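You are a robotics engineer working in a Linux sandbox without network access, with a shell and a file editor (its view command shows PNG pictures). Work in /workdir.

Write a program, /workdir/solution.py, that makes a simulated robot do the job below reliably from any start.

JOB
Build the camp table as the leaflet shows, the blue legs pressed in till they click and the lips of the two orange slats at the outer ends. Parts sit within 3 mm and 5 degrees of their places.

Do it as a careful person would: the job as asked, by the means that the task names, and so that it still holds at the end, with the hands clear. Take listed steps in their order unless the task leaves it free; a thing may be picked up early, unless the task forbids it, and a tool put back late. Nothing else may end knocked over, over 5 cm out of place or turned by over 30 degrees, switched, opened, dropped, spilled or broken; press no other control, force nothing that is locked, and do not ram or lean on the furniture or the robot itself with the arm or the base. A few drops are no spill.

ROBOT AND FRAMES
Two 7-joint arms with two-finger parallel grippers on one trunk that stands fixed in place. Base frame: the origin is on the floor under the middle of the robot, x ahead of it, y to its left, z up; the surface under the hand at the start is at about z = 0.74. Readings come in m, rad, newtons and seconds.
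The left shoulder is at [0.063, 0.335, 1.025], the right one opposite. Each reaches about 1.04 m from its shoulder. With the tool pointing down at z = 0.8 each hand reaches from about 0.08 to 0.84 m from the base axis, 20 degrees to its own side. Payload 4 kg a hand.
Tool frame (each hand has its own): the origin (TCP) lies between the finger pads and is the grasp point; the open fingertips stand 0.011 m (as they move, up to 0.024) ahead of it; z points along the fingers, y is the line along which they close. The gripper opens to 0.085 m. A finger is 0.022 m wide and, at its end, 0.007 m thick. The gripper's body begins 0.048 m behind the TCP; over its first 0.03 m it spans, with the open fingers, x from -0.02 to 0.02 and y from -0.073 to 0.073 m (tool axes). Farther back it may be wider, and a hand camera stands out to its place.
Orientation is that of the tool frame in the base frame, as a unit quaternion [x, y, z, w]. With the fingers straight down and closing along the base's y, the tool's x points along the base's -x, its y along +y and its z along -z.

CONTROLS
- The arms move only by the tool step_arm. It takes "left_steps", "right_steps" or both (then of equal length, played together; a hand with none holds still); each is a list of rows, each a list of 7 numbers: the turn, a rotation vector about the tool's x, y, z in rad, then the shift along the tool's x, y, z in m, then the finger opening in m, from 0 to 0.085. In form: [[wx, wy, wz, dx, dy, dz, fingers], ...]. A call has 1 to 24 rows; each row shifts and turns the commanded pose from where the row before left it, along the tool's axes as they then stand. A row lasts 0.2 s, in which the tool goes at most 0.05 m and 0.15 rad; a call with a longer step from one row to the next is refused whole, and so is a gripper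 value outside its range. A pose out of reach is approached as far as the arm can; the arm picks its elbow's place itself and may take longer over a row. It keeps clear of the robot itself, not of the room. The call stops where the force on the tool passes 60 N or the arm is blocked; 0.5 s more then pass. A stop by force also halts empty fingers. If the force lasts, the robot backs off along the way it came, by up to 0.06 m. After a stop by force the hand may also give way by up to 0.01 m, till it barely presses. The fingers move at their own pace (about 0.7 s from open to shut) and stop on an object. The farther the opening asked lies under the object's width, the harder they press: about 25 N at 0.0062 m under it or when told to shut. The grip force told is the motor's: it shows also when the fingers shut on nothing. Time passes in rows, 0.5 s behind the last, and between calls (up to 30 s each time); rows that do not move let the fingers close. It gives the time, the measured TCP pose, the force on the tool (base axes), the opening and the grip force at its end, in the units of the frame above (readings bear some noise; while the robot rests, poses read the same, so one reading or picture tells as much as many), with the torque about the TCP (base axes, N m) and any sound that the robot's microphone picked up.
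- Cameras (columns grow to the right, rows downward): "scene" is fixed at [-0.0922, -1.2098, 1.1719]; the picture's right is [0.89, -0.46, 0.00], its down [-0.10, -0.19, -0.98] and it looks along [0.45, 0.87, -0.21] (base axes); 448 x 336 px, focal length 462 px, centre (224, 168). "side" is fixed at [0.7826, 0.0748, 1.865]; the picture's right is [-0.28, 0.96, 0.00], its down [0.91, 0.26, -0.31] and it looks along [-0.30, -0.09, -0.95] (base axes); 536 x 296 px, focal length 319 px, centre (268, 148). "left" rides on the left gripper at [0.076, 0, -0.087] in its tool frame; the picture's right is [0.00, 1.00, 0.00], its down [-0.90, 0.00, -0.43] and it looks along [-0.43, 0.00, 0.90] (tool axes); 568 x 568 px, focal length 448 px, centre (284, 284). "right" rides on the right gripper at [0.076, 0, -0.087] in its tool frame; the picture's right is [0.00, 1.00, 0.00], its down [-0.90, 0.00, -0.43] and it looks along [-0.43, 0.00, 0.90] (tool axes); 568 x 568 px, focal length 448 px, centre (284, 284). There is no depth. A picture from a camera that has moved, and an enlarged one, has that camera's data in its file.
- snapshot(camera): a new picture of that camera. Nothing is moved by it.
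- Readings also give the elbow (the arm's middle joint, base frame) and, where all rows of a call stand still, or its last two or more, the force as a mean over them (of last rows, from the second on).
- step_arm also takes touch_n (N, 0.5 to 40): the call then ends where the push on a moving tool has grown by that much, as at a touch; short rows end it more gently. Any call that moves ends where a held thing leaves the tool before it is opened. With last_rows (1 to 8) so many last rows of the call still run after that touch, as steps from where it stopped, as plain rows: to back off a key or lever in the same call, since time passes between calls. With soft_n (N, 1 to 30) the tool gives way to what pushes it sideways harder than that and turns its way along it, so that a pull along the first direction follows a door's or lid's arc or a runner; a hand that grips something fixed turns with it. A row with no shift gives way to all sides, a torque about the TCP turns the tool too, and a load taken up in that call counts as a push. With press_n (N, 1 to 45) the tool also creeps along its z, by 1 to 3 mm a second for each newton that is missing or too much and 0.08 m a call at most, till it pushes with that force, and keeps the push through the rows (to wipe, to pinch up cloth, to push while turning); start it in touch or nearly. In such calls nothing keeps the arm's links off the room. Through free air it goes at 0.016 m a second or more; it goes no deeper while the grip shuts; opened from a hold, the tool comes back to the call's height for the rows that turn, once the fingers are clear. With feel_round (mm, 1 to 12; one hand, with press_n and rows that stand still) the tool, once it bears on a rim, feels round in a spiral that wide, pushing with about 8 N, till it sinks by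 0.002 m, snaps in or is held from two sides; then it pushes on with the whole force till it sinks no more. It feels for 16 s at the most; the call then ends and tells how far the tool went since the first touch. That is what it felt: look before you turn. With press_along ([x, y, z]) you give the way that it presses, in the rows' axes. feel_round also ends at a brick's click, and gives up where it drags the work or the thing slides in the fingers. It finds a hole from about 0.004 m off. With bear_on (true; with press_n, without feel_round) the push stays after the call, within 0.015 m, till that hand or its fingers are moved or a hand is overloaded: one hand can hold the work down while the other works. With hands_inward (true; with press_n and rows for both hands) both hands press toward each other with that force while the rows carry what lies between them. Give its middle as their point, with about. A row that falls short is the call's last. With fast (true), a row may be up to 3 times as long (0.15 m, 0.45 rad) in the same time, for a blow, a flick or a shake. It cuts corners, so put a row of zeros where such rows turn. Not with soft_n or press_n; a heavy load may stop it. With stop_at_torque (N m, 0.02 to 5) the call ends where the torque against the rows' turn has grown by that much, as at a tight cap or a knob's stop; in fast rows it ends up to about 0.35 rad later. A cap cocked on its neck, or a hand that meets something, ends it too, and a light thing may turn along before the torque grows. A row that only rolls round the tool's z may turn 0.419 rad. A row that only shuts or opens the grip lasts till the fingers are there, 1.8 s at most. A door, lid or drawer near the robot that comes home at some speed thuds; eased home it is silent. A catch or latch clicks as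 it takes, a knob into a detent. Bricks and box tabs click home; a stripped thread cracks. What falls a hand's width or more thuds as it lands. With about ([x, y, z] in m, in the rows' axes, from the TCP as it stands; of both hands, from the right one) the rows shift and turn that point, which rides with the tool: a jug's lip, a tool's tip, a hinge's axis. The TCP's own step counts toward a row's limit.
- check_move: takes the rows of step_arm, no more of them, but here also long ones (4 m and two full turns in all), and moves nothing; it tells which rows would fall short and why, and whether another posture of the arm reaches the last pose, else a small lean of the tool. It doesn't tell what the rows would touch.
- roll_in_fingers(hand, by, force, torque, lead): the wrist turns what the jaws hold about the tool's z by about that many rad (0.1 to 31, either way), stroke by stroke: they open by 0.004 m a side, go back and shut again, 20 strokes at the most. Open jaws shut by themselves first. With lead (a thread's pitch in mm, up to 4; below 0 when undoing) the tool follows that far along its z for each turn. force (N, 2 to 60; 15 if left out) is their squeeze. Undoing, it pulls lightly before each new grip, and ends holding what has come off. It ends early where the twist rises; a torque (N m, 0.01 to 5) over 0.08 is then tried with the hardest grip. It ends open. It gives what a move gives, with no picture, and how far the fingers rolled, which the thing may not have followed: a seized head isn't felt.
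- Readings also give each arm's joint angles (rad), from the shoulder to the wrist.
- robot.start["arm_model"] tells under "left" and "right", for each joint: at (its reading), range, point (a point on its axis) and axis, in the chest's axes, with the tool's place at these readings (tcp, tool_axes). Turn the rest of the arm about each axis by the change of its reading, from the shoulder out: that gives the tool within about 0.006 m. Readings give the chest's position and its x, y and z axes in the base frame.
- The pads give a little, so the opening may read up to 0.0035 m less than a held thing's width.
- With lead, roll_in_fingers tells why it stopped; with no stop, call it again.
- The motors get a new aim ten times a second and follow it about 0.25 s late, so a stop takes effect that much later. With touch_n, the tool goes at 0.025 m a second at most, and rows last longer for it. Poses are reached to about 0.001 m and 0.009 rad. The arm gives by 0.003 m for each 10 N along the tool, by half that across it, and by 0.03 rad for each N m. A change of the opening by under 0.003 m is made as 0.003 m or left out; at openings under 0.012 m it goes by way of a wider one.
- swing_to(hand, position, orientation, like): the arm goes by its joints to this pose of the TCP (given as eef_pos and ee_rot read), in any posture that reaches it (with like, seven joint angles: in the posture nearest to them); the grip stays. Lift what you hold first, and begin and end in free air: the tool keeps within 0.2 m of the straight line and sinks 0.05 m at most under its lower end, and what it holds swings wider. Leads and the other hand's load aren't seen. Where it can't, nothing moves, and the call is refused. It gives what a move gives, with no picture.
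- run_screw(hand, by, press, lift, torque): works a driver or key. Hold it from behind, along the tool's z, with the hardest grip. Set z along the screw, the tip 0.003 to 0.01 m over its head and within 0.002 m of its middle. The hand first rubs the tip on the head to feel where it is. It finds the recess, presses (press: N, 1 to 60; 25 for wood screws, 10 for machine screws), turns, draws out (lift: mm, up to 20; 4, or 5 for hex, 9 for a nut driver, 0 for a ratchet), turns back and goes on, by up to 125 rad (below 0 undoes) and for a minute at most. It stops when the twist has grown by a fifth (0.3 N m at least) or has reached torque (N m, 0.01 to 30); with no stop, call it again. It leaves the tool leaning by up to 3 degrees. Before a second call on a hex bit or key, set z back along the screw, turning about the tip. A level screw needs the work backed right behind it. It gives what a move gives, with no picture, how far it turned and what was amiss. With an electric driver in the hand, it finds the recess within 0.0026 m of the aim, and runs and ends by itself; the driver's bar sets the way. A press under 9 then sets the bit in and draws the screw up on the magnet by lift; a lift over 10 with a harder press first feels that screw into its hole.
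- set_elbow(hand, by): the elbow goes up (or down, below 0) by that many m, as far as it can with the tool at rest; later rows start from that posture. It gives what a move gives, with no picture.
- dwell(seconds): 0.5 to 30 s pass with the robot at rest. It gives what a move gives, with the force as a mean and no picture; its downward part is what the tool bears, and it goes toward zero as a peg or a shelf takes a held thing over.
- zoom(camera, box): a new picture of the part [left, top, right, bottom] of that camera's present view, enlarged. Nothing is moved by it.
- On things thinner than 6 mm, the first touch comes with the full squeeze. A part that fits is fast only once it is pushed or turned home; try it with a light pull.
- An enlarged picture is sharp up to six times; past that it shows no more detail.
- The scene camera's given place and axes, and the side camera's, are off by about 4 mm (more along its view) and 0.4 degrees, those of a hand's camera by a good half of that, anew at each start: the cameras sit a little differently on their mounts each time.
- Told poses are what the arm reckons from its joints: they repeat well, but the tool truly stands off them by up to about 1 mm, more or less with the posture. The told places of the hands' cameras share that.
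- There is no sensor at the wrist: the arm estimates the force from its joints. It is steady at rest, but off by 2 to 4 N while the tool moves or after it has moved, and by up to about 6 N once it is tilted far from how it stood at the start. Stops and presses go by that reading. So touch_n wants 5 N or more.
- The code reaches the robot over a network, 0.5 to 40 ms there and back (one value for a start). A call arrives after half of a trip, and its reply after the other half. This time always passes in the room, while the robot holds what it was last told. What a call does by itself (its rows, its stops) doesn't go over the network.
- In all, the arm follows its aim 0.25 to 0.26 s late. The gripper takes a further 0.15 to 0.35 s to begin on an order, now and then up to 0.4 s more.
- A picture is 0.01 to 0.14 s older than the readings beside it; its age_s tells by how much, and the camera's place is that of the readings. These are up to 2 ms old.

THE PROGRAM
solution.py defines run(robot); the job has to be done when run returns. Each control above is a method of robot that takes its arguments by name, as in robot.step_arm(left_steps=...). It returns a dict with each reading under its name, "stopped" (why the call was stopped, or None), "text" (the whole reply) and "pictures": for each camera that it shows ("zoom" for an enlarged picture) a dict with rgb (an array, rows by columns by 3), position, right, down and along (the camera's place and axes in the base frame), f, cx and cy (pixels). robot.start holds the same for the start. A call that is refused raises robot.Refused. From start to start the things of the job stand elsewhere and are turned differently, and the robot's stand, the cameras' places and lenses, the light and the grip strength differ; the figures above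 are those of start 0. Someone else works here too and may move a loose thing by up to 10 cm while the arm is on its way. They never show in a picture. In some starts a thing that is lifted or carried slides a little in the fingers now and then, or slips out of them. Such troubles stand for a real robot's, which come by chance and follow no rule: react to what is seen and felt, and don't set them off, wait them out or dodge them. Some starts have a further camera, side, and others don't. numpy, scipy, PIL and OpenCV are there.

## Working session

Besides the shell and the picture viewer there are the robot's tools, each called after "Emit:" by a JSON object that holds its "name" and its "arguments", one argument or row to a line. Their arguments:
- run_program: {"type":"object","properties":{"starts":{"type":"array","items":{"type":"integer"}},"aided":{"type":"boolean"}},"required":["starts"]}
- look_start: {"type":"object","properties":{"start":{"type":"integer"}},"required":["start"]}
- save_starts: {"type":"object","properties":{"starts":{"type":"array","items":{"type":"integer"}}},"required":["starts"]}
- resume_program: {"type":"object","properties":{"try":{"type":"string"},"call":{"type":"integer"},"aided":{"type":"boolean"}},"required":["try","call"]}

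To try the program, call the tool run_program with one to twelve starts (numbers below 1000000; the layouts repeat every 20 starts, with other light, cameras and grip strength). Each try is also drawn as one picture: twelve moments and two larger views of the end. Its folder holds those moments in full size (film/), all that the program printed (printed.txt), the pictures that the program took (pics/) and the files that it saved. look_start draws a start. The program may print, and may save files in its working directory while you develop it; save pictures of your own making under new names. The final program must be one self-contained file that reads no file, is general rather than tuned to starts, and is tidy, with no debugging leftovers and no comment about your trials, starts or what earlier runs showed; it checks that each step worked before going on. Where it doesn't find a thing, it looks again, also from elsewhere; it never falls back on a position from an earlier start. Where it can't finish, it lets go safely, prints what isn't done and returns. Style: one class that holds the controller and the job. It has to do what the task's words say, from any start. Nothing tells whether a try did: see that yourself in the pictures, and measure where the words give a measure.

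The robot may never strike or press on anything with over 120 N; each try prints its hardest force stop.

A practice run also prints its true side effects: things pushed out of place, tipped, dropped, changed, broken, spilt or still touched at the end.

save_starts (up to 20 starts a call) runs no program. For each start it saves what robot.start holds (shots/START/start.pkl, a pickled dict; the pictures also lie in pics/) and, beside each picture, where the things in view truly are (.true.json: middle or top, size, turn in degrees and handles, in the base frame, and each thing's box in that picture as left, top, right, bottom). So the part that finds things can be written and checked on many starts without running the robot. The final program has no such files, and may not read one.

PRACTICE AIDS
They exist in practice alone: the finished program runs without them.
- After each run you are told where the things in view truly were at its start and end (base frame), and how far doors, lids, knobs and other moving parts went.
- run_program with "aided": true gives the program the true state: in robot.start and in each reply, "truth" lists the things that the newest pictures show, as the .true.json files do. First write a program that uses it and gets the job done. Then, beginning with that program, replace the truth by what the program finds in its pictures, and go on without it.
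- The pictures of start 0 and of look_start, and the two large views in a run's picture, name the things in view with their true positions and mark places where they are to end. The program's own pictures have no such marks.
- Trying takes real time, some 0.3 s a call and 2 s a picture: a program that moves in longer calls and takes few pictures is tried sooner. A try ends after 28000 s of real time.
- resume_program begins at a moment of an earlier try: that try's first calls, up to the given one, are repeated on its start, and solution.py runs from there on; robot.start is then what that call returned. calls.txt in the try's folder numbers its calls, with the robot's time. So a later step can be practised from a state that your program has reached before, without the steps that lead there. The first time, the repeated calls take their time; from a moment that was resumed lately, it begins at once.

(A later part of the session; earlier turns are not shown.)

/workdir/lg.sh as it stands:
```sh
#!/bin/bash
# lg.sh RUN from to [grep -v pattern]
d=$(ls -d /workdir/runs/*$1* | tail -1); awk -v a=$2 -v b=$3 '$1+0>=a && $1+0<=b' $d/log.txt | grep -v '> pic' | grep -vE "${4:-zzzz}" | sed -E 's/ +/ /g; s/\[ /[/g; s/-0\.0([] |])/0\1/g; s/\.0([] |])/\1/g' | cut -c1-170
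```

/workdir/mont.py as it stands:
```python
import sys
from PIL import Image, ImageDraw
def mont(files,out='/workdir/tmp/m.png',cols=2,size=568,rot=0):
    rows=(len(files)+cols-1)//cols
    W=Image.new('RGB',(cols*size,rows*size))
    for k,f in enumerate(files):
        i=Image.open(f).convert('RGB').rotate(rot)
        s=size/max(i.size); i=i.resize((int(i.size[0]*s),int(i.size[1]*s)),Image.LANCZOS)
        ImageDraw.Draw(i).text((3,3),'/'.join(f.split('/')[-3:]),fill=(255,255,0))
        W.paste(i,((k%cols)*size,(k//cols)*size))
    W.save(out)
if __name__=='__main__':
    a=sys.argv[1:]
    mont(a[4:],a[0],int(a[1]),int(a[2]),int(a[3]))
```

```bash
cd /workdir; cat src/d2_looking.py src/c_plan.py
```

```text
    # ------------------------------------------------------------ looking

    def snapshot(self, hand):
        self.settle()
        return self.robot.snapshot(camera=hand)["pictures"][hand]

    def view_from(self, hand, picture):
        tool = camera_pose(picture) @ inverse(self.told_mount[hand])
        cover = [body(fingers_shape(self.width_mm(hand)), tool)]
        view = make_view(picture, tool @ self.mount[hand], cover, self.cast[hand])
        view.tool = tool
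        return view

    def look(self, hand, resting=False):
        """A view from the hand; it also tells anew how the hand holds its part, which may rest on the mat."""
        view = self.view_from(hand, self.snapshot(hand))
        part = self.held[hand]
        if not part:
            self.aim[hand] = moved(self.aim[hand], (self.tool(hand) - self.aim[hand])[:3, 3])
            return view
        part.pose = view.tool @ part.grip
        frame = view.tool @ shift(z=0 if part.kind == "leg" else 0.016)
        spreads = [(2, 0.4, 1.5, 0.5, 2, 0.5), (8, 0.6, 5, 1, 10, 1)]
        if part.kind == "leg":
            spreads.append((4, 0.4, 18, 0.5, 3, 0.5))
        elif resting:
            frame, spreads = level(part.pose), [(2, 0.4, 0.6, 0.5, 0.4, 0.5), (6, 0.6, 1, 1, 0.6, 1)]
        if not self.locate([part], [view], *spreads, frame=frame):
            raise Setback(f"the {part.kind} is not seen in the {hand} hand")
        part.grip = inverse(view.tool) @ part.pose
        view.cover.append(body(part.shape, part.pose))
        return view

    def calibrate(self, hand, pictures, tools):
        """Finds the camera's colour cast and, from the finger pads, how it truly sits on the hand."""
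        mounts = [inverse(tool) @ camera_pose(picture) for tool, picture in zip(tools, pictures)]
        told = shift(*np.mean([m[:3, 3] for m in mounts], axis=0))
        told[:3, :3] = Rotation.from_matrix([m[:3, :3] for m in mounts]).mean().as_matrix()
        result = fit([body(pads_shape(self.reading[hand + "_opening"] / MM), np.eye(4))],
                     [make_view(picture, told) for picture in pictures],
                     (1.6, 1.6, 2.6, 0.25, 0.25, 0.25), told)
        self.told_mount[hand], self.cast[hand] = told, colour_cast(pictures)
        self.mount[hand] = inverse(result.motion) @ told if result.share > 0.35 else told

    def look_down(self, hand, spots, height):
        """Views straight down from over the spots, with the hand empty."""
        self.make_way_for(hand)
        self.opening[hand] = 0.085
        pictures, tools = [], []
        for x, y in spots:
            for lift in (0, 0.05, 0.1):
                pose = within_reach(self.shoulder[hand], pointing_down((max(x, 0.36), y, height + lift), 0, 25 * DEG))
                if clearance(apply(pose, self.hand_points(hand)), self.obstacles(hand)) > 0.03:
                    break
            self.travel(hand, pose)
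            pictures.append(self.snapshot(hand))
            tools.append(self.tool(hand))
        if hand not in self.mount:
            self.calibrate(hand, pictures, tools)
        return [self.view_from(hand, picture) for picture in pictures]

    def survey(self, lookouts):
        """Views of the whole table, each hand on its own side."""
        return (self.look_down("right", [spot for spot in lookouts if spot[1] < 0], 1.10)
                + self.look_down("left", [spot for spot in lookouts if spot[1] >= 0], 1.10))

    def look_round(self, pose):
        """Closer views of one place, from four sides."""
        x, y = pose[:2, 3]
        hand = self.busy if abs(y) < 0.12 else HANDS[int(y < 0)]
        corners = ((-0.11, -0.08), (0.03, -0.08), (0.03, 0.08), (-0.11, 0.08))
        return self.look_down(hand, [(x + dx, y + dy) for dx, dy in corners], self.table + 0.27)

    def measure(self, things, views, *spreads, frame=None):
        """Fits the things as one rigid group; a later, wider spread has to do clearly better."""
        others = [t for t in self.parts + self.fixtures if not among(t, [*things, *self.held.values()])]
        frame = level(things[0].pose) if frame is None else frame
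        bare_leg = things[0].kind == "leg" and (among(things[0], self.held.values()) or not stands(things[0]))
        best = None
        for spread in spreads:
            result = fit(things, views, spread, frame, others, bare_leg)
            result.poses = [result.motion @ thing.pose for thing in things]
            result.good = result.count >= 25 and result.share > 0.3
            result.evidence = result.count * (result.share - 0.25)
            if not best or result.evidence > 1.05 * max(best.evidence, 0) + 6:
                best = result
        return best

    def locate(self, things, views, *spreads, frame=None):
        """Corrects the things' poses from the views; tells if they were seen."""
        result = self.measure(things, views, *spreads, frame=frame)
        if result.good:
            for thing, pose in zip(things, result.poses):
                thing.pose = pose
        return result.good

    def measure_loose(self, part, views, *doubts):
        """Fits a part that stands or lies by itself, and may be off by so many mm."""
        if stands(part):
            return self.measure([part], views, *[(mm, mm, 1.5, 0.8, 0.8, 0) for mm in doubts], frame=part.pose)
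        axis = long_axis(part.kind, part.pose)
        middle = apply(part.pose, np.array([0, 0, 0.04 * (part.kind == "leg")]))
        flat = np.abs(part.pose[2, :3]).max() > np.cos(2 * DEG) and middle[2] < self.mat.pose[2, 3] + 0.022
        spreads = []
        for mm in doubts:
            yaw = mm * (1.0 if part.kind == "leg" else 0.5)
            rise, roll, pitch = (0.4 * mm, 0.5, 0.5) if flat else (mm, 3 + mm, 1 + yaw)
            spreads.append((mm, mm, rise, roll * (part.kind != "leg"), pitch, yaw))
        return self.measure([part], views, *spreads, frame=spanning(middle - axis, middle + axis))

    def turn_right_side_up(self, skid, views):
        """Tells a flat skid's top from its bottom by the mouths of its sockets."""
        over = turn("x", np.pi)
        upright = skid.pose if skid.pose[2, 2] > 0 else skid.pose @ over
        if upright[2, 2] > 0.7:
            others = [part for part in self.parts if part is not skid]
            result = fit([body(MOUTHS, upright)], views, (0.7, 0.7, 0.7, 0, 0, 0.2), upright, others)
            if result.count >= 20:
                skid.pose = upright if result.share > 0.22 else upright @ over

# ---------------------------------------------------------------- reach and grasps

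UPPER_ARM, FOREARM, WRIST_TO_TCP = 0.421, 0.314, 0.3095
NEAREST, FARTHEST = 0.262, 0.722     # from shoulder to wrist
HALF_TURN = turn("z", np.pi)
QUARTER_ROLLS = [turn("x", quarters * np.pi / 2) for quarters in (1, 2, 3)]
# The turns of a part that are easily taken for one another.
RIVALS = {"orange": [HALF_TURN], "spine": QUARTER_ROLLS[:1], "skid": QUARTER_ROLLS[::2], "rail": QUARTER_ROLLS}


def wrist(tool):
    return tool[:3, 3] - WRIST_TO_TCP * tool[:3, 2]


def strain(shoulder, tool):
    """How awkward a tool pose is for an arm with its elbow up; infinite out of reach."""
    to_wrist = wrist(tool) - shoulder
    span, off_trunk = np.linalg.norm(to_wrist), np.hypot(*wrist(tool)[:2])
    if not NEAREST <= span <= FARTHEST + 0.006 or to_wrist[0] < 0.1 or off_trunk < 0.23:
        return np.inf
    out = to_wrist / span
    ahead = (span ** 2 + FOREARM ** 2 - UPPER_ARM ** 2) / (2 * span * FOREARM)
    forearm = ahead * out - np.sqrt(1 - ahead ** 2) * unit(UP - out[2] * out)
    bend = np.arccos(forearm @ tool[:3, 2])
    roll = abs(np.arctan2(forearm @ tool[:3, 1], forearm @ tool[:3, 0]))
    if not 0.25 < bend < 1.95 or roll > 2.98:
        return np.inf
    return (0.2 * roll + 3 * ramp(roll, 2.4, 3.0) + 2 * ramp(span, 0.68, 0.73)
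            + 2 * ramp(span, 0.29, 0.25) + 2 * ramp(bend, 0.5, 0.25) + ramp(bend, 1.75, 1.95)
            + 2 * ramp(off_trunk, 0.29, 0.23))


def within_reach(shoulder, tool):
    """The pose, shifted level toward or away from the shoulder as far as the arm needs."""
    to_wrist = wrist(tool) - shoulder
    flat = np.hypot(*to_wrist[:2])
    limits = np.sqrt(np.maximum(np.array([NEAREST + 0.01, FARTHEST]) ** 2 - to_wrist[2] ** 2, 0.02))
    return moved(tool, (*(to_wrist[:2] * (np.clip(flat, *limits) / flat - 1)), 0))


def between(shoulder, start, goal, step, turn_step=0.13):
    """Poses from start to goal; the hand turns the way that keeps the wrist off its stop."""
    def split(tool):
        axis = np.cross(tool[:3, 2], UP)
        swing = unit(axis) * np.arctan2(np.linalg.norm(axis), -tool[2, 2])
        upright = nudge([0, 0, 0, *-swing]) @ tool
        bearing = np.arctan2(*(wrist(tool) - shoulder)[1::-1])
        return np.r_[tool[:3, 3], swing, bearing + wrap(heading(upright) - bearing)]

    a, b = split(start), split(goal)
    if angle_between(start, goal) < 0.3:
        b[6] = a[6] + wrap(b[6] - a[6])
    change = b - a
    count = int(max(np.linalg.norm(change[:3]) / step,
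                    (np.linalg.norm(change[3:6]) + abs(change[6])) / turn_step)) + 1
    poses = []
    for c in a + change * np.arange(1, count + 1)[:, None] / count:
        poses.append(shift(*c[:3]) @ nudge([0, 0, 0, *c[3:6]]) @ pointing_down((0, 0, 0), c[6]))
    return poses


def grasp(tool, width, cost, spare=0.020, askew=np.eye(4)):
    """A way to hold a part, in the part's frame.

    The hand comes to the approach pose with that opening; a part met askew
    rolls square to the pads as they shut, and the tool pose is how it is then held.
    """
    return SimpleNamespace(tool=tool, approach=askew @ tool, width=width, opening=width + spare, cost=cost)


def bar_grasps(frame, places, leans, rolls=(0,), spares=(20, 8)):
    """Grasps across a bar along the frame's x; places are (x, width, depth under the axis, cost)."""
    found = []
    for (x, width, depth, cost), lean, yaw in itertools.product(places, leans, (0, np.pi)):
        tip, angle = fingertip(width * MM), lean * DEG
        lowest = (tip - 5.1 * MM) * np.cos(angle) + 6 * MM * abs(np.sin(angle)) + 4.9 * MM
        tool = pointing_down((-(tip - 8 * MM) * np.sin(angle), 0, lowest - depth * MM), 0, angle)
        tool = frame @ shift(x * MM) @ turn("z", yaw) @ tool
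        found += [grasp(tool, width * MM, cost + abs(lean) / 25 + abs(roll) / 5 + 16 / spare - 0.8,
                        spare * MM, frame @ turn("x", roll * DEG) @ inverse(frame))
                  for roll in rolls for spare in spares]
    return found


def side_toward(direction):
    """How many quarter turns about a part's long axis lead from its top to that direction."""
    return int(np.round(np.arctan2(-direction[1], direction[2]) / (np.pi / 2))) % 4


def wrong_side(kind, direction):
    """Tells if that direction, in a part's axes, is not one that may be up in the table."""
    return kind != "leg" and side_toward(direction) not in ((0, 2) if kind in ("spine", "bamboo") else (0,))


@lru_cache(maxsize=None)
def grasps_from(kind, quarters, cramped=False):
    """The grasps of a long part from the side that is up after so many quarter turns."""
    frame, sideways, leans = turn("x", quarters * np.pi / 2), quarters % 2, (0, -15, 15, -30, 30, -42, 42)
    if kind == "spine":
        places = [(0, 24 if sideways else 44, 8, 0)] + [(x, 18, 7, 1.5) for x in (-60, -42, 42, 60)]
    elif kind == "skid":
        places = [(x, 22 if sideways else 18, 8, abs(x) / 40) for x in (-42, -32, 32, 42)]
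    elif kind == "rail":
        places = [(x, 18, 6.5, (x / 50) ** 2) for x in range(-84, 85, 21) if x % 42 or not sideways]
    elif kind == "orange" and quarters == 3:
        places, frame = [(x, 21, -6, abs(x) / 40) for x in (-40, 0, 40)], shift(z=0.0045) @ frame
    elif sideways:
        places = [(x, 12, 0, abs(x) / 40) for x in (-40, 0, 40)]
    else:
        places, leans = [(x, 38, 1, abs(x) / 20) for x in (-40, -20, 0, 20, 40)], (0, -12, 12)
    if not cramped:
        return bar_grasps(frame, places, leans)
    if kind not in SLATS:
        places += [(x, width, depth - less, cost + less / 2) for x, width, depth, cost in places for less in (9, 11.5)
                   if depth - less > -4]
    rolls = (0, -5, 5) if kind in SLATS and not sideways else (0, -5, 5, -11, 11)
    return bar_grasps(frame, places, leans, rolls, (20, 8, 4.5)) + peg_grasps(quarters) * (kind == "rail")


def peg_grasps(quarters):
    """Grasps of a rail by two of its pegs, which need no room beside its bar."""
    places = {0: [(0, 50, -11.5, 3)], 2: []}.get(quarters, [(21.5 + out, 50, 6, 3 + 0.7 * out) for out in (0, 1.5, 3)])
    across = turn("x", quarters * np.pi / 2) @ turn("z", np.pi / 2 if quarters == 1 else -np.pi / 2)
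    return [way for x in (-63, -21, 21, 63)
            for way in bar_grasps(shift(x * MM) @ across, [(*p[:3], p[3] + abs(x) / 40) for p in places],
                                  (0, -8, 8, -15, 15, -22, 22), spares=(20,))]


@lru_cache(maxsize=None)
def leg_grasps(standing, cramped):
    if standing:
        return [grasp(pointing_down((0, 0, 0.059), yaw * DEG, lean * DEG), 0.014, abs(lean) / 15)
                for yaw in range(0, 360, 30) for lean in (0, -12, 12, -24, 24, 36)]
    frame, spares = turn("y", -np.pi / 2), (20, 8, 4.5)
    places = [(x, 14, depth, abs(x - 40) / 20 + (4.5 - depth) / 2)
              for x in ((3, 15, 30, 45, 60, 72) if cramped else (10, 25, 40, 55)) for depth in (4.5, 2)]
    if cramped:
        return bar_grasps(frame, places, (0, -20, 20, -40, 40), (0, -18, 18, -36, 36), spares[1:])
    steep = bar_grasps(frame, [(55, 14, 4.5, 0), (45, 14, 4.5, 0.5)], (-55, -45, -37, 37, 45, 55), spares=spares)
    return [g for g in steep if g.tool[2, 2] < 0] + bar_grasps(frame, places, (0, -20, 20), spares=spares)


def grasps_of(part, cramped=False):
    if part.kind == "leg":
        return leg_grasps(stands(part), cramped)
    return grasps_from(part.kind, side_toward(part.pose[2]), cramped)


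def alike(kind):
    """The turns of a part that leave it looking the same."""
    if kind == "leg":
        return [turn("z", yaw * DEG) for yaw in range(0, 360, 30)]
    if kind == "orange":
        return [np.eye(4)]
    rolls = (0, np.pi) if kind in ("spine", "bamboo") else (0,)
    return [turn("x", roll) @ flip for roll in rolls for flip in (np.eye(4), HALF_TURN)]


def ways_to_lie(kind):
    """A part's turns in which it can lie along x."""
    if kind == "leg":
        return [flip @ shift(-0.037) @ turn("y", np.pi / 2) for flip in (np.eye(4), HALF_TURN)]
    rolls = {"spine": (0, 1), "bamboo": (0, 1), "skid": (0, 1, 3)}.get(kind, (0, 1, 2, 3))
    flips = (np.eye(4), HALF_TURN) if kind == "orange" else (np.eye(4),)
    return [flip @ turn("x", roll * np.pi / 2) for roll in rolls for flip in flips]


def spanning(a, b):
    """The upright frame midway between two points, its x from a to b."""
    return shift(*(a + b) / 2) @ turn("z", np.arctan2(*(b - a)[1::-1]))


def long_axis(kind, pose):
    return pose[:3, 2 if kind == "leg" else 0]


def misfit(kind, pose, goal):
    """A part's shift from its goal in the goal's axes, and its turn from it."""
    offset = (inverse(goal) @ pose)[:3, 3]
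    if kind == "leg":
        return offset, np.arccos(min(1.0, pose[:3, 2] @ goal[:3, 2]))
    return offset, min(angle_between(pose @ same, goal) for same in alike(kind))


def parents(key):
    """The slots whose parts carry the part of this slot."""
    kind, index = key
    if kind == "spine":
        return []
    if kind == "skid":
        return [("spine", 0)]
    if kind == "leg":
        return [("skid", index[0])]
    if kind == "rail":
        return [("leg", (side, index)) for side in (-1, 1)]
    return [("rail", -1), ("rail", 1)]
```

```bash
cd /workdir; ./lg.sh 024_start124 100 275 'sfit|weight' | cut -c1-140 | head -200; ls runs/*024_start124*
```

```text
 100 take_stock 8 items 
 100 fit spine v8 [501.1 -59.9 767.2|0 0 90.3] d [-0.2 -1. -0. ] 0.1 n4040 s0.55 
 100 fit spine v8 [501.1 -59.9 767.2|0 0 90.3] d [0. -0.1 -0. ] 0 n4040 s0.55 
 100 find_parts 8 items 
 100 check_built 8 items 
 100 fit spine v8 [501.2 -60 767|0.2 0.2 90.2] d [0. -0.1 -0.2] 0.3 n4047 s0.55 
 100 check_loose 8 items 
 100 fit orange v8 [523.2 -387.8 770.2|0.4 0.2 179.8] d [0. 0. 0.] 0 n0 s0.00 BAD
 100 fit orange v8 [526 128.9 769.3|-0.1 0.1 179.6] d [-0. -0.2 0.1] 0.3 n2061 s0.58 
 100 fit bamboo v8 [524.1 -252.9 769.4|0 -0.2 -0.2] d [0.3 -0.7 -1.2] 0.3 n466 s0.80 
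 100 fit bamboo v8 [526.2 197.1 769.3|-0.3 0 -0.2] d [0. 0.1 0.1] 0.1 n1249 s0.83 
 100 fit bamboo v8 [526.4 265.1 769.4|0.3 0 -0.2] d [-0.2 -0. 0.3] 0.1 n464 s0.70 
 100 fit bamboo v8 [523.9 -320.9 769.6|-0.1 -0.1 -0.3] d [0.3 -0.9 -0.5] 0.2 n391 s0.77 
 100 fit bamboo v8 [526.9 333.4 768.7|0.2 -0.2 -0.3] d [0.1 0.3 -0.3] 0.2 n351 s0.84 
 100 fit leg v8 [547.1 -460.2 765.4|0.5 0.5 0] d [0. 0. 0.] 0 n0 s0.00 BAD
 100 fit leg v8 [602.5 -461.3 765.6|-0.2 0.3 0] d [0. 0. 0.] 0 n0 s0.00 BAD
 100 fit leg v8 [437.8 -460 765.6|0.2 0.3 0] d [0. 0. 0.] 0 n0 s0.00 BAD
 100 fit leg v8 [492.4 -460.5 765.3|0.1 0.4 0] d [0. 0. 0.] 0 n0 s0.00 BAD
 100 fit rail v8 [660.3 -72.4 764.1|0.8 0 -90.2] d [0.4 -0.1 -0.4] 0.3 n2053 s0.68 
 100 fit rail v8 [710.3 -72.6 764.2|1.2 -0.1 -90.2] d [0.5 -0.4 -0.6] 0.4 n2048 s0.65 
 100 fit skid v8 [751.3 -460.9 765.2|5.6 8.2 37] d [0. 0. 0.] 0 n0 s0.00 BAD
 100 fit skid v8 [533.2 94.8 768.8|-0.1 0.2 -0.6] d [-0. 0. -0.2] 0.1 n3301 s0.41 
 100 check_loose = False
 100 orange[523.2 -387.8 770.2|0.4 0.2 179.8] orange[526 128.9 769.3|-0.1 0.1 179.6] bamboo[524.1 -252.9 769.4|0 -0.2 -0.2] bamboo[526.2 197
 100 mat [564.8 -72 755.2|0 0 -0.3] ['[800 -70.4 740|0 0 -8.9]']
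 100 finish_started 
 100 fill (skid,1) t=178 clock=154
 100 shift_aside skid[533.2 94.8 768.8|-0.1 0.2 -0.6] [500.7 45.1 767.2|0 0 0.3] 
 100 shove skid[533.2 94.8 768.8|-0.1 0.2 -0.6] 
 101 > l 8 [631.8 93.5 826.5|-180 -0.1 -0.5] F [0.1 -0.5 -1.4] w 0 q7 -0.66 
 102 > l 1 [631.3 93.6 825.3|-180 -0.1 -0.5] F [0. -1.2 -1.4] w 0 q7 -0.66 
 103 > l 4 [631.7 93.8 794.8|180 0 -0.5] F [0.4 -1. -0.9] w 0 q7 -0.67 
 104 > l 17 [551.5 94.1 795.6|-180 -0.1 -0.5] F [0.5 0.3 0.3] w 0 q7 -0.81 
 105 > l 1 [556.8 94 794.8|180 0 -0.5] F [0.5 -0.6 -0.5] w 0 q7 -0.80 
 106 > l 1 [556.9 94.6 825.6|-180 -0.1 -0.5] F [0.4 -0.8 -1.1] w 0 q7 -0.78 
 107 > l 8 [359.9 14.1 1010.1|179.8 -25.1 0.2] F [-0.4 -0.2 -1.6] w 85.1 q7 -1.48 
 110 > l 4 [488.4 14.7 1009.8|179.8 -25 0.2] F [1. -1.3 0.2] w 85.1 q7 -1.22 
 113 > l 5 [487.7 174.5 1009.6|179.9 -25 0] F [0.3 -0.9 0.7] w 85.1 q7 -0.80 
 116 > l 4 [359.6 174 1010.7|179.8 -25.2 0.2] F [0.5 0.5 0.1] w 85.1 q7 -0.88 
 118 take_stock 4 items 
 118 fit spine v4 [501.1 -60.5 767.2|0 0 90.2] d [-0.1 -0.5 -0. ] 0 n1944 s0.57 
 118 fit spine v4 [501.1 -60.4 767.2|0 0 90.2] d [-0. 0. -0.] 0 n1944 s0.57 
 118 find_parts 4 items 
 118 check_built 4 items 
 118 fit spine v4 [501.1 -60.5 767.2|0.3 0.2 90.2] d [-0. -0.1 -0. ] 0.4 n1947 s0.57 
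 118 check_loose 4 items 
 118 fit orange v4 [523.2 -387.8 770.2|0.4 0.2 179.8] d [0. 0. 0.] 0 n0 s0.00 BAD
 118 fit orange v4 [525.9 128.7 769.5|0.3 0 179.6] d [-0. -0.1 0.2] 0.4 n1246 s0.59 
 118 fit bamboo v4 [524.1 -252.9 769.4|0 -0.2 -0.2] d [0. 0. 0.] 0 n0 s0.00 BAD
 118 fit bamboo v4 [526.1 197.1 769.4|-0.4 0 -0.2] d [-0. 0. 0.1] 0.1 n820 s0.82 
 118 fit bamboo v4 [526.4 265.2 769|0.2 -0.1 -0.2] d [0. 0.1 -0.4] 0.1 n385 s0.74 
 118 fit bamboo v4 [523.9 -320.9 769.6|-0.1 -0.1 -0.3] d [0. 0. 0.] 0 n0 s0.00 BAD
 118 fit bamboo v4 [526.8 333.4 768.7|0.2 -0.1 -0.3] d [-0.1 -0. -0. ] 0.1 n338 s0.84 
 118 fit leg v4 [547.1 -460.2 765.4|0.5 0.5 0] d [0. 0. 0.] 0 n0 s0.00 BAD
 118 fit leg v4 [602.5 -461.3 765.6|-0.2 0.3 0] d [0. 0. 0.] 0 n0 s0.00 BAD
 118 fit leg v4 [437.8 -460 765.6|0.2 0.3 0] d [0. 0. 0.] 0 n0 s0.00 BAD
 118 fit leg v4 [492.4 -460.5 765.3|0.1 0.4 0] d [0. 0. 0.] 0 n0 s0.00 BAD
 118 fit rail v4 [660.3 -72.7 764.1|1 -0.2 -90.3] d [0. -0.2 0. ] 0.2 n916 s0.67 
 118 fit rail v4 [710.4 -72.9 764.5|1.1 -0.2 -90.3] d [0. -0.2 0.2] 0.2 n909 s0.65 
 118 fit skid v4 [751.3 -460.9 765.2|5.6 8.2 37] d [0. 0. 0.] 0 n0 s0.00 BAD
 118 fit skid v4 [459.5 95.6 765.9|0.1 -0.1 0] d [1.7 0.5 -2.9] 0.7 n1946 s0.39 
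 118 check_loose = False
 118 take left skid[459.5 95.6 765.9|0.1 -0.1 0] way[-42 0 16.1|180 0 0]38 
 119 > l 4 [418 94.3 891.5|-179.8 -0.2 0.2] F [0.4 -1. -1. ] w 38.5 q7 -0.92 
 121 fit skid v1 [459.2 95.3 766.7|0.3 -0.1 0.6] d [-0.3 -0.3 0.8] 0.6 n332 s0.40 
 122 > l 2 [416.8 94.4 822.8|-179.7 0.1 0.7] F [0.9 -0.3 -1.3] w 38.5 q7 -0.99 
 124 fit skid v1 [459.2 95.4 766.7|0.4 -0.2 0.6] d [-0. 0.1 -0. ] 0.2 n313 s0.40 
 124 fit skid v2 [459.3 95.4 766.8|0.7 -0.3 0.6] d [0.1 -0. 0.1] 0.3 n646 s0.40 
 124 fit skid v2 [459.3 95.4 767|0.9 -0.4 0.6] d [0.1 0. 0.2] 0.3 n649 s0.41 
 124 fit skid v2 [459 93.7 766.3|90.4 -0.5 -0.7] d [-0.2 -1.6 -0.5] 1.4 n624 s0.57 
 124 fit skid v2 [459.4 94 767.4|-89.3 -1.1 -0.5] d [0.1 -1.4 0.6] 1.4 n632 s0.57 
 125 > l 1 [416.5 94.9 853.5|-179.7 -0.1 0.7] F [0.2 0.1 0.4] w 38.5 q7 -0.96 
 125 take = False
 126 > l 12 [358.6 520 1021|180 -0.1 17.2] F [1.4 -1.4 -1.8] w 38.5 q7 0.20 
 126 take right skid[459.4 94 767.4|-89.3 -1.1 -0.5] way[-42 -15.9 0|-90 0 0]42 
 127 > r 16 [414.4 92.7 893|-179.3 -1.3 -0.5] F [2.3 0.7 0.2] w 42 q7 -1.16 
 129 fit skid v1 [459.3 93.6 767.7|-89.4 -1.3 -0.7] d [-0.1 -0.4 0.3] 0.2 n332 s0.55 
 130 > r 2 [415.5 93 822.1|-179.4 -1.1 -0.5] F [3.6 3.3 1.7] w 42 q7 -1.21 
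 132 fit skid v1 [459.4 93.5 767.9|-89.4 -1.3 -0.6] d [0.1 -0.1 0.3] 0.1 n310 s0.58 
 132 fit skid v2 [459.4 93.5 768.1|-89.5 -1.4 -0.6] d [0. 0. 0.2] 0.2 n641 s0.56 
 132 fit skid v2 [459.5 93.5 768.3|-89.6 -1.5 -0.6] d [0.1 -0. 0.2] 0.1 n644 s0.56 
 132 fit skid v2 [459.5 95.5 767.4|0.3 -1.6 -0.3] d [0.1 2.1 -0.7] 0.4 n670 s0.39 
 132 fit skid v2 [459.5 95.5 767.3|-179.9 -1 -0.4] d [0.1 2. -0.8] 0.6 n650 s0.43 
 133 > r 1 [416.6 94.7 815.1|-179.3 -1.3 -0.5] F [0.6 3.9 -0.6] w 42 q7 -1.21 
 134 > r 4 [417 94.7 782.5|-179.4 -1.1 -0.5] F [2.9 0.6 3.6] w 42 q7 -1.23 
 135 > r 1 [416.9 95.2 782.7|-179.6 -1.3 -0.6] F [2.2 1.2 2.5] w 19.9 q7 -1.23 
 135 take = True
 136 > r 3 [417.5 95.2 813.4|-179.6 -1.3 -0.6] F [1.7 1. -0.8] w 19.9 q7 -1.21 
 136 regrasp right [500.7 45.1 767.2|0 0 0.3] 
 136 hand_over plan(over 1 way[32 0 16.1|180 0 0]38) 
 137 > r 7 [417.5 -9.7 981.3|-135.1 0.2 -0.2] F [0.1 0.8 1.2] w 19.9 q7 -0.54 
 139 fit skid v1 [459.3 1.2 966.8|-44.7 0.6 -0.2] d [-0.6 -0.4 -2.1] 0.6 n278 s0.40 
 140 > r 1 [418 -9.6 983.1|-135.4 -0.3 -0.1] F [0.7 2.8 1. ] w 19.9 q7 -0.54 
 142 fit skid v1 [459.8 1.2 969.4|-44.9 0 -0.1] d [-0. 0. -0.] 0.1 n279 s0.39 
 142 take left skid[459.8 1.2 969.4|-44.9 0 -0.1] way[32 0 16.1|180 0 0]38 
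 143 > l 12 [492.2 90 1058.4|135.3 0.3 0] F [0.3 -1.4 -0.3] w 38.5 q7 0.06 
 145 fit skid v1 [459.6 0.3 969.7|-47.3 0.2 0.7] d [0.3 -0.9 -0.2] 2.4 n583 s0.51 
 146 > l 2 [491.6 41.5 1007.9|133 0.7 0.7] F [0.8 -1.8 -0.1] w 38.5 q7 0.10 
 148 fit skid v1 [459.6 0.6 969.5|-44.6 0.1 0.7] d [-0.1 -0.6 -0.1] 0.8 n556 s0.45 
 148 fit skid v2 [459.7 0.6 969.6|-45.7 0 0.7] d [0.1 0. 0.2] 1.1 n976 s0.46 
 149 > l 1 [492 35.8 1003.6|134.2 0.2 0.7] F [0.4 -1. 0. ] w 38.5 q7 0.08 
 150 > l 4 [491.6 12.2 980.4|134.2 0.2 0.7] F [0.6 -0.8 -0.9] w 38.5 q7 0.09 
 151 > l 1 [491.6 12.3 980.4|134.2 0.2 0.7] F [0.2 -0.4 -0.7] w 17.8 q7 0.09 
 151 take = True
 151 let_go right 0.02 
 152 > r 1 [418.6 -10 983|-135.4 -0.4 0.3] F [1. 1.4 1.6] w 39.9 q7 -0.54 
 153 > r 2 [417.9 -37.6 1011.6|-135.5 -0.4 0.2] F [1.3 1.5 1.8] w 39.9 q7 -0.54 
 154 > r 2 [418.2 -93.6 1067.8|-135.5 -0.4 0.2] F [1.9 3.4 -0.1] w 39.9 q7 -0.48 
 155 > r 1 [418.3 -94.6 1070.1|-135.3 -0.2 0.3] F [1.5 3.2 -1.3] w 39.9 q7 -0.48 
 156 swing_to [-0.4, 0.24, -0.54, 1.86, -0.75, 1.1, 0.24] right [145. -373. 1434.9]
 156 > r 0 [418.1 -95 1070.4|-135.2 -0.5 0.3] F [2.2 1.9 0.2] w 39.9 q7 0.24 
 157 > r 11 [360.7 -519.7 1019.9|-179.9 -0.1 -17.2] F [3. 2. 0.5] w 39.9 q7 0.24 
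 157 insert left (skid,1) [0 0 0|0 0 0] 
 157 line_up left (skid,1) [0 0 0|0 0 0] [-0.1 28. -0. ] 
 158 > l 7 [532.4 72.9 828.8|-179.9 0.2 0.2] F [-0.2 -0.5 -0.5] w 17.8 q7 -0.56 
 159 > l 1 [533.1 72.8 808.2|-180 0.1 0.2] F [0.8 -0.1 0.1] w 17.8 q7 -0.56 
 161 fit skid v1 [501.1 72.9 793.1|0.1 0.7 0.2] d [0.8 -0. 1.5] 0.6 n275 s0.41 
 161 fit spine v1 [500.4 -60 767.2|0 0 90.4] d [-0.7 0.4 -0. ] 0.2 n82 s0.59 
 161 fit spine v1 [500.4 -60 767.2|0 0 90.4] d [-0. 0. -0.] 0 n81 s0.59 
 162 > l 1 [530.9 73.6 787.5|-179.7 -0.3 0.3] F [0.6 -1. 0. ] w 17.8 q7 -0.57 
 163 > l 2 [530.9 73.5 782.7|-179.9 -0.2 0.2] F [0. 0.4 2.4] w 17.8 q7 -0.56 
 164 > l 1 [530.6 73.5 781.3|-179.8 -0.1 0.2] F [0.6 -0.6 -0.4] w 22 q7 -0.56 
 165 > l 1 [530.6 73.6 781.3|179.7 -0.3 0.2] F [0.6 -1. -0.2] w 17.8 q7 -0.56 
 166 > l 1 [530.6 73.6 781.3|179.7 -0.3 0.2] F [0.7 -1. -0.2] w 17.8 q7 -0.56 
 168 fit skid v1 [498.8 73.3 767.2|0.1 0 0.1] d [-0.4 -0.3 0.6] 0.1 n272 s0.36 
 168 fit spine v2 [500.2 -60 767.2|0 0 90.3] d [-0.1 -0. 0. ] 0 n95 s0.61 
 168 fit spine v2 [500.3 -60.1 767.2|0 0 90.3] d [0. -0. 0.] 0 n96 s0.62 
 168 feed left [3.7 -1000. 0. ] 0.013 0.017 
 169 > l 5 [530.5 60.4 781.5|179.8 -0.5 0.2] F [0.2 2.2 3.8] w 17.8 q7 -0.58 
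 170 > l 5 [530.5 43.7 781.4|179.9 -0.5 0.3] F [0. 0.9 2.1] w 17.8 q7 -0.61 
 170 feed = True
 171 > l 1 [530.2 43.5 781.4|179.9 -0.6 0.3] F [-0.4 0.4 1.6] w 17.8 q7 -0.61 
 171 let_go left 
 172 > l 1 [530.5 44.1 780.6|179.9 -0.6 0.3] F [0.8 -0.9 -1.2] w 28 q7 -0.61 
 173 > l 2 [530.5 44.3 821.2|179.8 -0.6 0.3] F [0.5 -0.3 0.3] w 28 q7 -0.62 
 173 confirm left skid[498.7 42.9 767.1|0.3 -0.3 0.3] (skid,1) 
 174 > l 1 [530.1 44.3 851.2|180 -0.5 0.3] F [1. 0. 0.7] w 59.8 q7 -0.61 
 177 > l 3 [528.9 43.9 931.3|179.9 -0.5 0.3] F [-0.1 -0.3 -1. ] w 59.8 q7 -0.60 
 179 fit spine v2 [500.7 -62.6 767.2|0 0 90.7] d [0.4 -2.6 -0. ] 0.3 n751 s0.54 
 179 fit spine v2 [500.7 -62.6 767.2|0 0 90.7] d [0. -0. -0.] 0 n751 s0.54 
 179 fit skid v2 [499.3 43.4 767.2|0.2 -0.4 0.1] d [0.7 0.5 0.1] 0.2 n953 s0.44 
 179 fill (skid,-1) t=259 clock=279
 180 > l 13 [360 519.6 1019.9|179.9 -0.1 17.1] F [0.4 -0.9 0.3] w 59.8 q7 0.31 
 180 take right skid[751.3 -460.9 765.2|5.6 8.2 37] way[-36.2 0 17|180 15 180]38 
 181 > r 19 [722.1 -497.8 895.8|174.3 6.8 -144.6] F [1.8 2.1 1.2] w 36.7 q7 -2.12 
 183 fit skid v1 [752.8 -459.3 762|7 7.6 37.3] d [1.4 1.5 -3.2] 1.5 n598 s0.62 
 184 > r 2 [726.4 -488.7 823.1|172.8 7.4 -144.6] F [3.1 1.6 1. ] w 36.7 q7 -2.09 
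 186 fit skid v1 [752.5 -459.8 763.2|6.1 7.9 37.3] d [-0.3 -0.4 1.2] 1 n470 s0.57 
 186 fit skid v2 [752.3 -460 763.4|5.9 7.9 37.3] d [-0.2 -0.2 0.2] 0.2 n988 s0.58 
 186 fit skid v2 [752.3 -460 763.5|5.9 8 37.3] d [-0. -0. 0.] 0 n988 s0.58 
 186 fit skid v2 [757.2 -455.2 752.1|95.4 7.4 37.4] d [4.9 4.8 -11.4] 0.7 n851 s0.38 
 186 fit skid v2 [757 -456 755.5|-85.2 6.6 37.3] d [4.6 4. -8. ] 1.8 n844 s0.38 
 187 > r 1 [725.5 -487.5 816.7|174.1 7 -144] F [2.1 0.9 2. ] w 36.7 q7 -2.08 
 188 > r 4 [726.5 -481.9 784.4|174 7 -144] F [1.9 1.4 0.6] w 36.7 q7 -2.07 
 189 > r 1 [727 -481.8 785.8|174 7 -144] F [2.3 2.3 2.2] w 17.8 q7 -2.07 
 189 take = True
 190 > r 3 [727.4 -481.8 815.1|174.1 6.9 -144] F [1.6 1.7 0.5] w 17.8 q7 -2.09 
 190 insert right (skid,-1) [0 0 0|0 0 180] 
 190 line_up right (skid,-1) [0 0 0|0 0 180] [0.3 -28. 0. ] 
 191 > r 24 [546.8 -208.2 849|178.7 14.1 -5.7] F [1.1 2.5 0.4] w 17.8 q7 -0.44 
 192 > r 1 [538.9 -196.1 849.3|179.8 15.1 0.4] F [2.1 0.9 0.5] w 17.8 q7 -0.38 
 193 > r 2 [538.8 -196.3 808.6|179.9 15.2 0.3] F [1.2 1.5 0.5] w 17.8 q7 -0.38 
 195 fit skid v1 [502.4 -196.7 791.7|-0.1 -0.3 -179.9] d [-0.2 0. -0.5] 0.4 n413 s0.46 
 195 fit spine+1 v1 [500.2 -60.8 767.2|0 0 90.3] d [-0.4 1.8 -0. ] 0.3 n143 s0.69 
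 195 fit spine v1 [500.3 -60.5 767.2|0 0 90.3] d [0. 0.3 -0. ] 0 n142 s0.69 
 196 > r 1 [538.1 -193.9 790.8|179.7 14.8 0.3] F [2.8 1. 1.6] w 17.8 q7 -0.39 
 197 > r 2 [537.7 -193.8 785.3|179.6 14.8 0.4] F [2.9 1.5 4.1] w 17.8 q7 -0.39 
 198 > r 1 [537.7 -193.9 784.2|179.6 14.8 0.3] F [3.1 1.5 1.9] w 22 q7 -0.39 
 199 > r 1 [537.7 -193.9 784.3|179.6 14.8 0.3] F [3. 1.6 1.9] w 17.8 q7 -0.39 
 200 > r 1 [537.7 -193.9 784.3|179.6 14.8 0.3] F [2.4 1.4 4. ] w 17.8 q7 -0.39 
 202 fit skid v1 [500.4 -194.2 767|0.2 -0.3 -179.9] d [-1.1 -0.1 0.1] 0.4 n414 s0.45 
 202 fit spine+1 v2 [499.7 -60.9 767.2|0 0 90.6] d [-0.5 -0.3 -0. ] 0.3 n180 s0.65 
 202 fit spine v2 [499.7 -60.8 767.2|0 0 90.6] d [-0.1 0. -0. ] 0 n180 s0.64 
 202 feed right [-11.6 999.9 -0. ] 0.013 0.017 
 203 > r 5 [538 -181 784.4|179.6 14.8 0.3] F [2.4 0.6 1.8] w 17.8 q7 -0.41 
 204 > r 5 [537.5 -164.4 784.4|179.6 14.7 0.4] F [2.8 0.1 2.9] w 17.8 q7 -0.43 
 204 feed = True
 205 > r 1 [537.5 -164.4 784.4|179.6 14.7 0.5] F [2.6 1.4 2.8] w 17.8 q7 -0.43 
 205 let_go right 
 206 > r 1 [537.3 -164.7 783.6|179.7 14.8 0.5] F [2.4 1.5 -0.2] w 28 q7 -0.43 
 207 > r 2 [547.4 -164.5 822.5|179.7 14.7 0.5] F [0.7 0.7 -2.2] w 28 q7 -0.42 
 207 confirm right skid[500 -165 766.9|0.2 -0.2 -179.7] (skid,-1) 
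 208 > r 1 [555.2 -164.9 851.4|179.7 14.7 0.5] F [2.6 1.1 -0.8] w 59.8 q7 -0.41 
 211 > r 3 [576 -164.1 927.9|179.7 14.7 0.5] F [1.8 0.2 0.8] w 59.8 q7 -0.39 
 213 fit spine+1 v2 [500.2 -58.9 767.2|0 0 90.7] d [0.5 2. -0. ] 0.1 n831 s0.52 
 213 fit spine v2 [500.3 -58.7 767.2|0 0 90.6] d [0.1 0.1 -0. ] 0.1 n795 s0.53 
 213 fit skid v2 [498.7 46.2 767.2|0 0 0.4] d [-0.2 -0.7 -0. ] 0.3 n43 s0.49 
 213 fit skid v2 [501.1 -165 766.9|0.9 0 -179.5] d [1.1 0.1 0. ] 0.7 n1026 s0.54 
 213 fill (leg,(1,1)) t=287 clock=322
 213 take right leg[437.8 -460 765.6|0.2 0.3 0] way[0 0 59|180 0 -30]34 
 214 > r 9 [438.2 -461.1 964.5|-179.9 0.3 -30] F [2.7 3.5 0.3] w 33.9 q7 -0.24 
 216 fit leg v1 [437.4 -459.8 764.5|0.4 0.4 0] d [-0.4 0.2 -1.1] 0.3 n191 s0.62 
 217 > r 2 [438.5 -459.6 898.8|179.9 0.3 -30] F [2.9 3.2 1.2] w 33.9 q7 -0.26 
 219 fit leg v1 [437.1 -459.7 763.8|0.2 0.1 0] d [-0.3 0.1 -0.7] 0.3 n192 s0.67 
 219 fit leg v2 [437.1 -459.7 764.1|0.3 0.3 0] d [0. -0. 0.3] 0.2 n383 s0.63 
 220 > r 1 [438.1 -460.2 890.4|179.9 0.2 -30] F [1. 2.5 1.6] w 33.9 q7 -0.26 
 221 > r 7 [437.2 -459.7 822.7|-179.9 0.3 -30] F [1.7 0.7 0.2] w 33.9 q7 -0.31 
 222 > r 1 [437.2 -459.7 822.7|-179.9 0.3 -30] F [1.5 0.6 0.2] w 14 q7 -0.31 
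 222 take = True
 223 > r 3 [436.8 -460.3 853|-179.9 0.3 -30] F [3.2 2.9 -0.5] w 14 q7 -0.29 
calls.txt
film
film.png
log.txt
pics
printed.txt
rec.pkl
solution.py
```

```bash
cd /workdir; python pic.py 024_start124 500 3 160 175 178 >/dev/null; ls tmp/*.png | head; cat pic.py; cat tmp/st.py; ./lg.sh 024_start127 0 700 | grep -E 'SETBACK|DROP|END|SHORT|REFUSED|fill|take (left|right)|shove|missing' | cut -c1-160 | tail -32
```

```text
tmp/a.png
tmp/a1.png
tmp/a2.png
tmp/b.png
tmp/m.png
tmp/t.png
"""pic.py RUN size cols call...: raw pictures of these snapshot calls"""
import sys,glob
from mont import mont
d=sorted(glob.glob('/workdir/runs/*%s*'%sys.argv[1]))[-1]
files=sorted([f for f in glob.glob(d+'/pics/*.png') if '/000_' not in f],key=lambda f:int(f.split('/')[-1].split('_')[0]))
calls=[int(l.split()[0]) for l in open(d+'/calls.txt') if 'snapshot' in l]
M=dict(zip(calls,files))
if __name__=='__main__':
    mont([M[int(c)] for c in sys.argv[4:]],'/workdir/tmp/a.png',int(sys.argv[3]),int(sys.argv[2]))
    print([M[int(c)] for c in sys.argv[4:]])
"""state(run, call): a TableBuilder with the model as the log has it"""
import sys,os,re,pickle; sys.path.insert(0,"/workdir"); os.environ['NEW']='1'
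from vt import *
from PIL import Image
def rundir(x): return sorted(glob.glob('/workdir/runs/*%s*'%x))[-1]
def P(s):
    v=[float(x) for x in s.replace('|',' ').split()]; p=shift(*np.array(v[:3])/1000); p[:3,:3]=Rotation.from_euler('xyz',v[3:],degrees=True).as_matrix(); return p
def ps(p):
    r = Rotation.from_matrix(p[:3, :3]).as_euler('xyz', degrees=True)
    return '[%.1f %.1f %.1f|%.1f %.1f %.1f]' % (*p[:3, 3] * 1000, *r)
def state(run,call):
    d=rundir(run); rec=pickle.load(open(d+'/rec.pkl','rb'))
    b=TableBuilder(SimpleNamespace(start=rec[0][2])); L=[l for l in open(d+'/log.txt') if l.split()[0].isdigit() and int(l.split()[0])<=call]
    rec=[r for r in rec if not isinstance(r[2],str)]
    b.reading=next(r[2] for r in rec[call::-1] if 'left_opening' in r[2]); b.aim={h:b.tool(h) for h in HANDS}
    lines=[l for l in L if " missing [" in l]; parse=lambda l:[new_part(k,P(s)) for k,s in re.findall(r'(\w+)\[([^\]|]*\|[^\]]*)\]',l)]
    m=re.findall(r'\[([^\]\[|]*\|[^\]]*)\]',[l for l in L if '  mat [' in l][0]); b.mat=body(MAT,P(m[0])); top=b.mat.pose[2,3]; b.table=top-MAT_THICKNESS
    b.fixtures=[body(LEAFLET,P(x)) for x in m[1:]]; b.parts=parse(lines[0])
    for part in b.loose(*SLATS)+list(filter(stands,b.parts)):
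        b.fixtures.append(body(CUP if part.kind=='leg' else RACK,shift(*part.pose[:2,3],top)@turn('z',heading(b.mat.pose))))
    b.choose_site(); b.parts=parse(lines[-1]); miss=eval(lines[-1].split('missing')[1])
    sp=[re.search(r'\[([^\]]*)\]',l).group(1) for l in L if re.search(r' fit spine\S* v\d+ ',l) and 'BAD' not in l]
    for key in b.slots:
        if b.missing(key[0])>(key[0] in miss) and all(b.slots[k] for k in parents(key)):
            pose=b.goal(key)
            if key==SPINE: s=P(sp[-1]); pose=shift(*s[:2,3],pose[2,3])@turn('z',heading(pose)+wrap(heading(s)-heading(pose),np.pi))
            b.slots[key]=new_part(key[0],pose); b.parts.append(b.slots[key])
    return b
def pics(run):
    d=rundir(run); rec=[r for r in pickle.load(open(d+'/rec.pkl','rb')) if not isinstance(r[2],str)]
    fs=sorted([f for f in glob.glob(d+'/pics/*.png') if '/000_' not in f],key=lambda f:int(f.split('/')[-1].split('_')[0]))
    return {n:(f,next(r[2] for r in rec[n::-1] if 'left_opening' in r[2])) for n,f in zip([i for i,r in enumerate(rec) if r[0]=='snapshot'],fs)}
_cal={}
def views(run,a,b=None):
    D=pics(run); out=[]
    if run not in _cal:
        _cal[run]={}
        for h in HANDS:
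            Q=[load(f) for f,_ in D.values() if f.endswith(h+'.png')][:5]
            res=fit([body(pads_shape(85.1),np.eye(4))],[make_view(p,MOUNT) for p in Q],(1.6, 1.6, 2.6, 0.25, 0.25, 0.25),MOUNT); _cal[run][h]=inverse(res.motion)@MOUNT,colour_cast(Q)
    for n in (a if b is None else [n for n in D if a<=n<=b]):
        f,r=D[n]; h='left' if f.endswith('left.png') else 'right'; p=load(f); tool=camera_pose(p)@inverse(MOUNT); M,C=_cal[run][h]
        v=make_view(p,tool@M,[body(fingers_shape(round(r[h+'_opening']*1000)),tool)],C); v.tool=tool; v.n=n; out.append(v)
    return out
def show(V,things,size=420,cols=3,at=None,half=130,name='a'):
    ims=[]
    for v in V:
        im=draw(v,things,scale=2) if things else cv2.resize(v.rgb,None,fx=2,fy=2)
        if at is not None:
            u=np.clip(project(v,np.array([at]))[0][0].astype(int),half,568-half)*2; im=im[u[1]-2*half:u[1]+2*half,u[0]-2*half:u[0]+2*half]
        im=cv2.resize(im,(size,size),interpolation=cv2.INTER_AREA); cv2.putText(im,str(v.n),(4,16),0,.5,(255,255,0)); ims.append(im)
    while len(ims)%cols: ims.append(ims[0]*0)
    Image.fromarray(np.vstack([np.hstack(ims[i:i+cols]) for i in range(0,len(ims),cols)])).save('/workdir/tmp/%s.png'%name)
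 230 take right leg[366.8 -366 765.7|0.2 -0.1 0] way[0 0 59|180 0 0]34 
 255 fill (leg,(-1,-1)) t=286 clock=341
 255 take right leg[312 -364.9 765.7|-0.1 -0.1 0] way[0 0 59|180 12 0]34 
 284 fill (rail,-1) t=307 clock=373
 296 take right rail[542.5 18.6 764.1|-0.5 0.2 88.2] way[0 0 17.6|180 0 0]38 
 330 fill (rail,1) t=342 clock=420
 342 take right rail[592.4 17.1 764|-0.5 0.2 88.2] way[0 0 17.6|180 0 0]38 
 374 fill (bamboo,0) t=382 clock=467
 374 take right bamboo[402 -158.4 769.6|0.1 0.2 -1.7] way[0 0 21.5|180 0 0]58 
 384 SETBACK the bamboo left the right hand
 410 fill (bamboo,0) t=422 clock=499
 410 take right bamboo[402.5 -158.2 769.7|0 0 -1.5] way[0 0 21.5|180 0 0]58 
 447 fill (bamboo,1) t=458 clock=550
 448 take left bamboo[415.5 292.1 769.3|0.3 -0.1 -1.7] way[3.1 0 22.3|180 12 0]58 
 483 fill (bamboo,2) t=488 clock=591
 483 take left bamboo[416.8 359.6 769|0.1 0 -1.7] way[3.1 0 22.3|180 12 0]58 
 493 DROP bamboo row 6 of 11
 497 SETBACK the bamboo left the left hand
 569 fill (bamboo,2) t=651 clock=717
 570 take left bamboo[419.1 427.8 769.1|-0.3 0 -1.7] way[0 0 21.5|180 0 0]58 
 605 fill (bamboo,-1) t=685 clock=784
 605 take left bamboo[400.4 -226.2 769.6|0.1 -0.1 -1.7] way[0 0 21.5|180 0 0]58 
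 617 SETBACK the bamboo left the left hand
 644 fill (bamboo,-1) t=730 clock=828
 645 take left bamboo[400.9 -226.9 769.6|-0.1 -0.2 -1.3] way[0 0 21.5|180 0 0]58 
 681 fill (bamboo,-2) t=775 clock=887
 681 shove bamboo[247.9 -407 722.5|69.2 -2.1 -89.1] 
 681 SETBACK the bamboo can't be taken where it lies
 693 orange[421.5 229.2 764.6|1.2 0 177.9] orange[398.6 -294.3 769.7|1.1 -0.2 178.3] bamboo[625.6 -24 742.7|59 0.9 87.9] missing []
 693 fill (bamboo,-2) t=858 clock=908
 693 shove bamboo[625.6 -24 742.7|59 0.9 87.9] 
 693 SETBACK the bamboo can't be taken where it liesTraceback (most recent call last):
  File "/workdir/pic.py", line 9, in <module>
    mont([M[int(c)] for c in sys.argv[4:]],'/workdir/tmp/a.png',int(sys.argv[3]),int(sys.argv[2]))
          ~^^^^^^^^
KeyError: 160
```

```bash
cd /workdir; python pic.py 024_start124 500 3 161 168 176 179 250 2>&1 | tail -1; grep -n snapshot runs/*024_start124*/calls.txt | awk '$1+0>155 && $1+0<185'
```

```text
KeyError: 250
161:161 262.2 s snapshot
168:168 268.2 s snapshot
176:176 276.5 s snapshot
179:179 278.7 s snapshot
183:183 289.2 s snapshot
```

```bash
cd /workdir; python pic.py 024_start124 500 3 145 161 168 176 179 210 2>&1 | tail -1
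```

```text
['/workdir/runs/024_start124/pics/169_left.png', '/workdir/runs/024_start124/pics/186_left.png', '/workdir/runs/024_start124/pics/194_left.png', '/workdir/runs/024_start124/pics/202_left.png', '/workdir/runs/024_start124/pics/206_left.png', '/workdir/runs/024_start124/pics/239_right.png']
```

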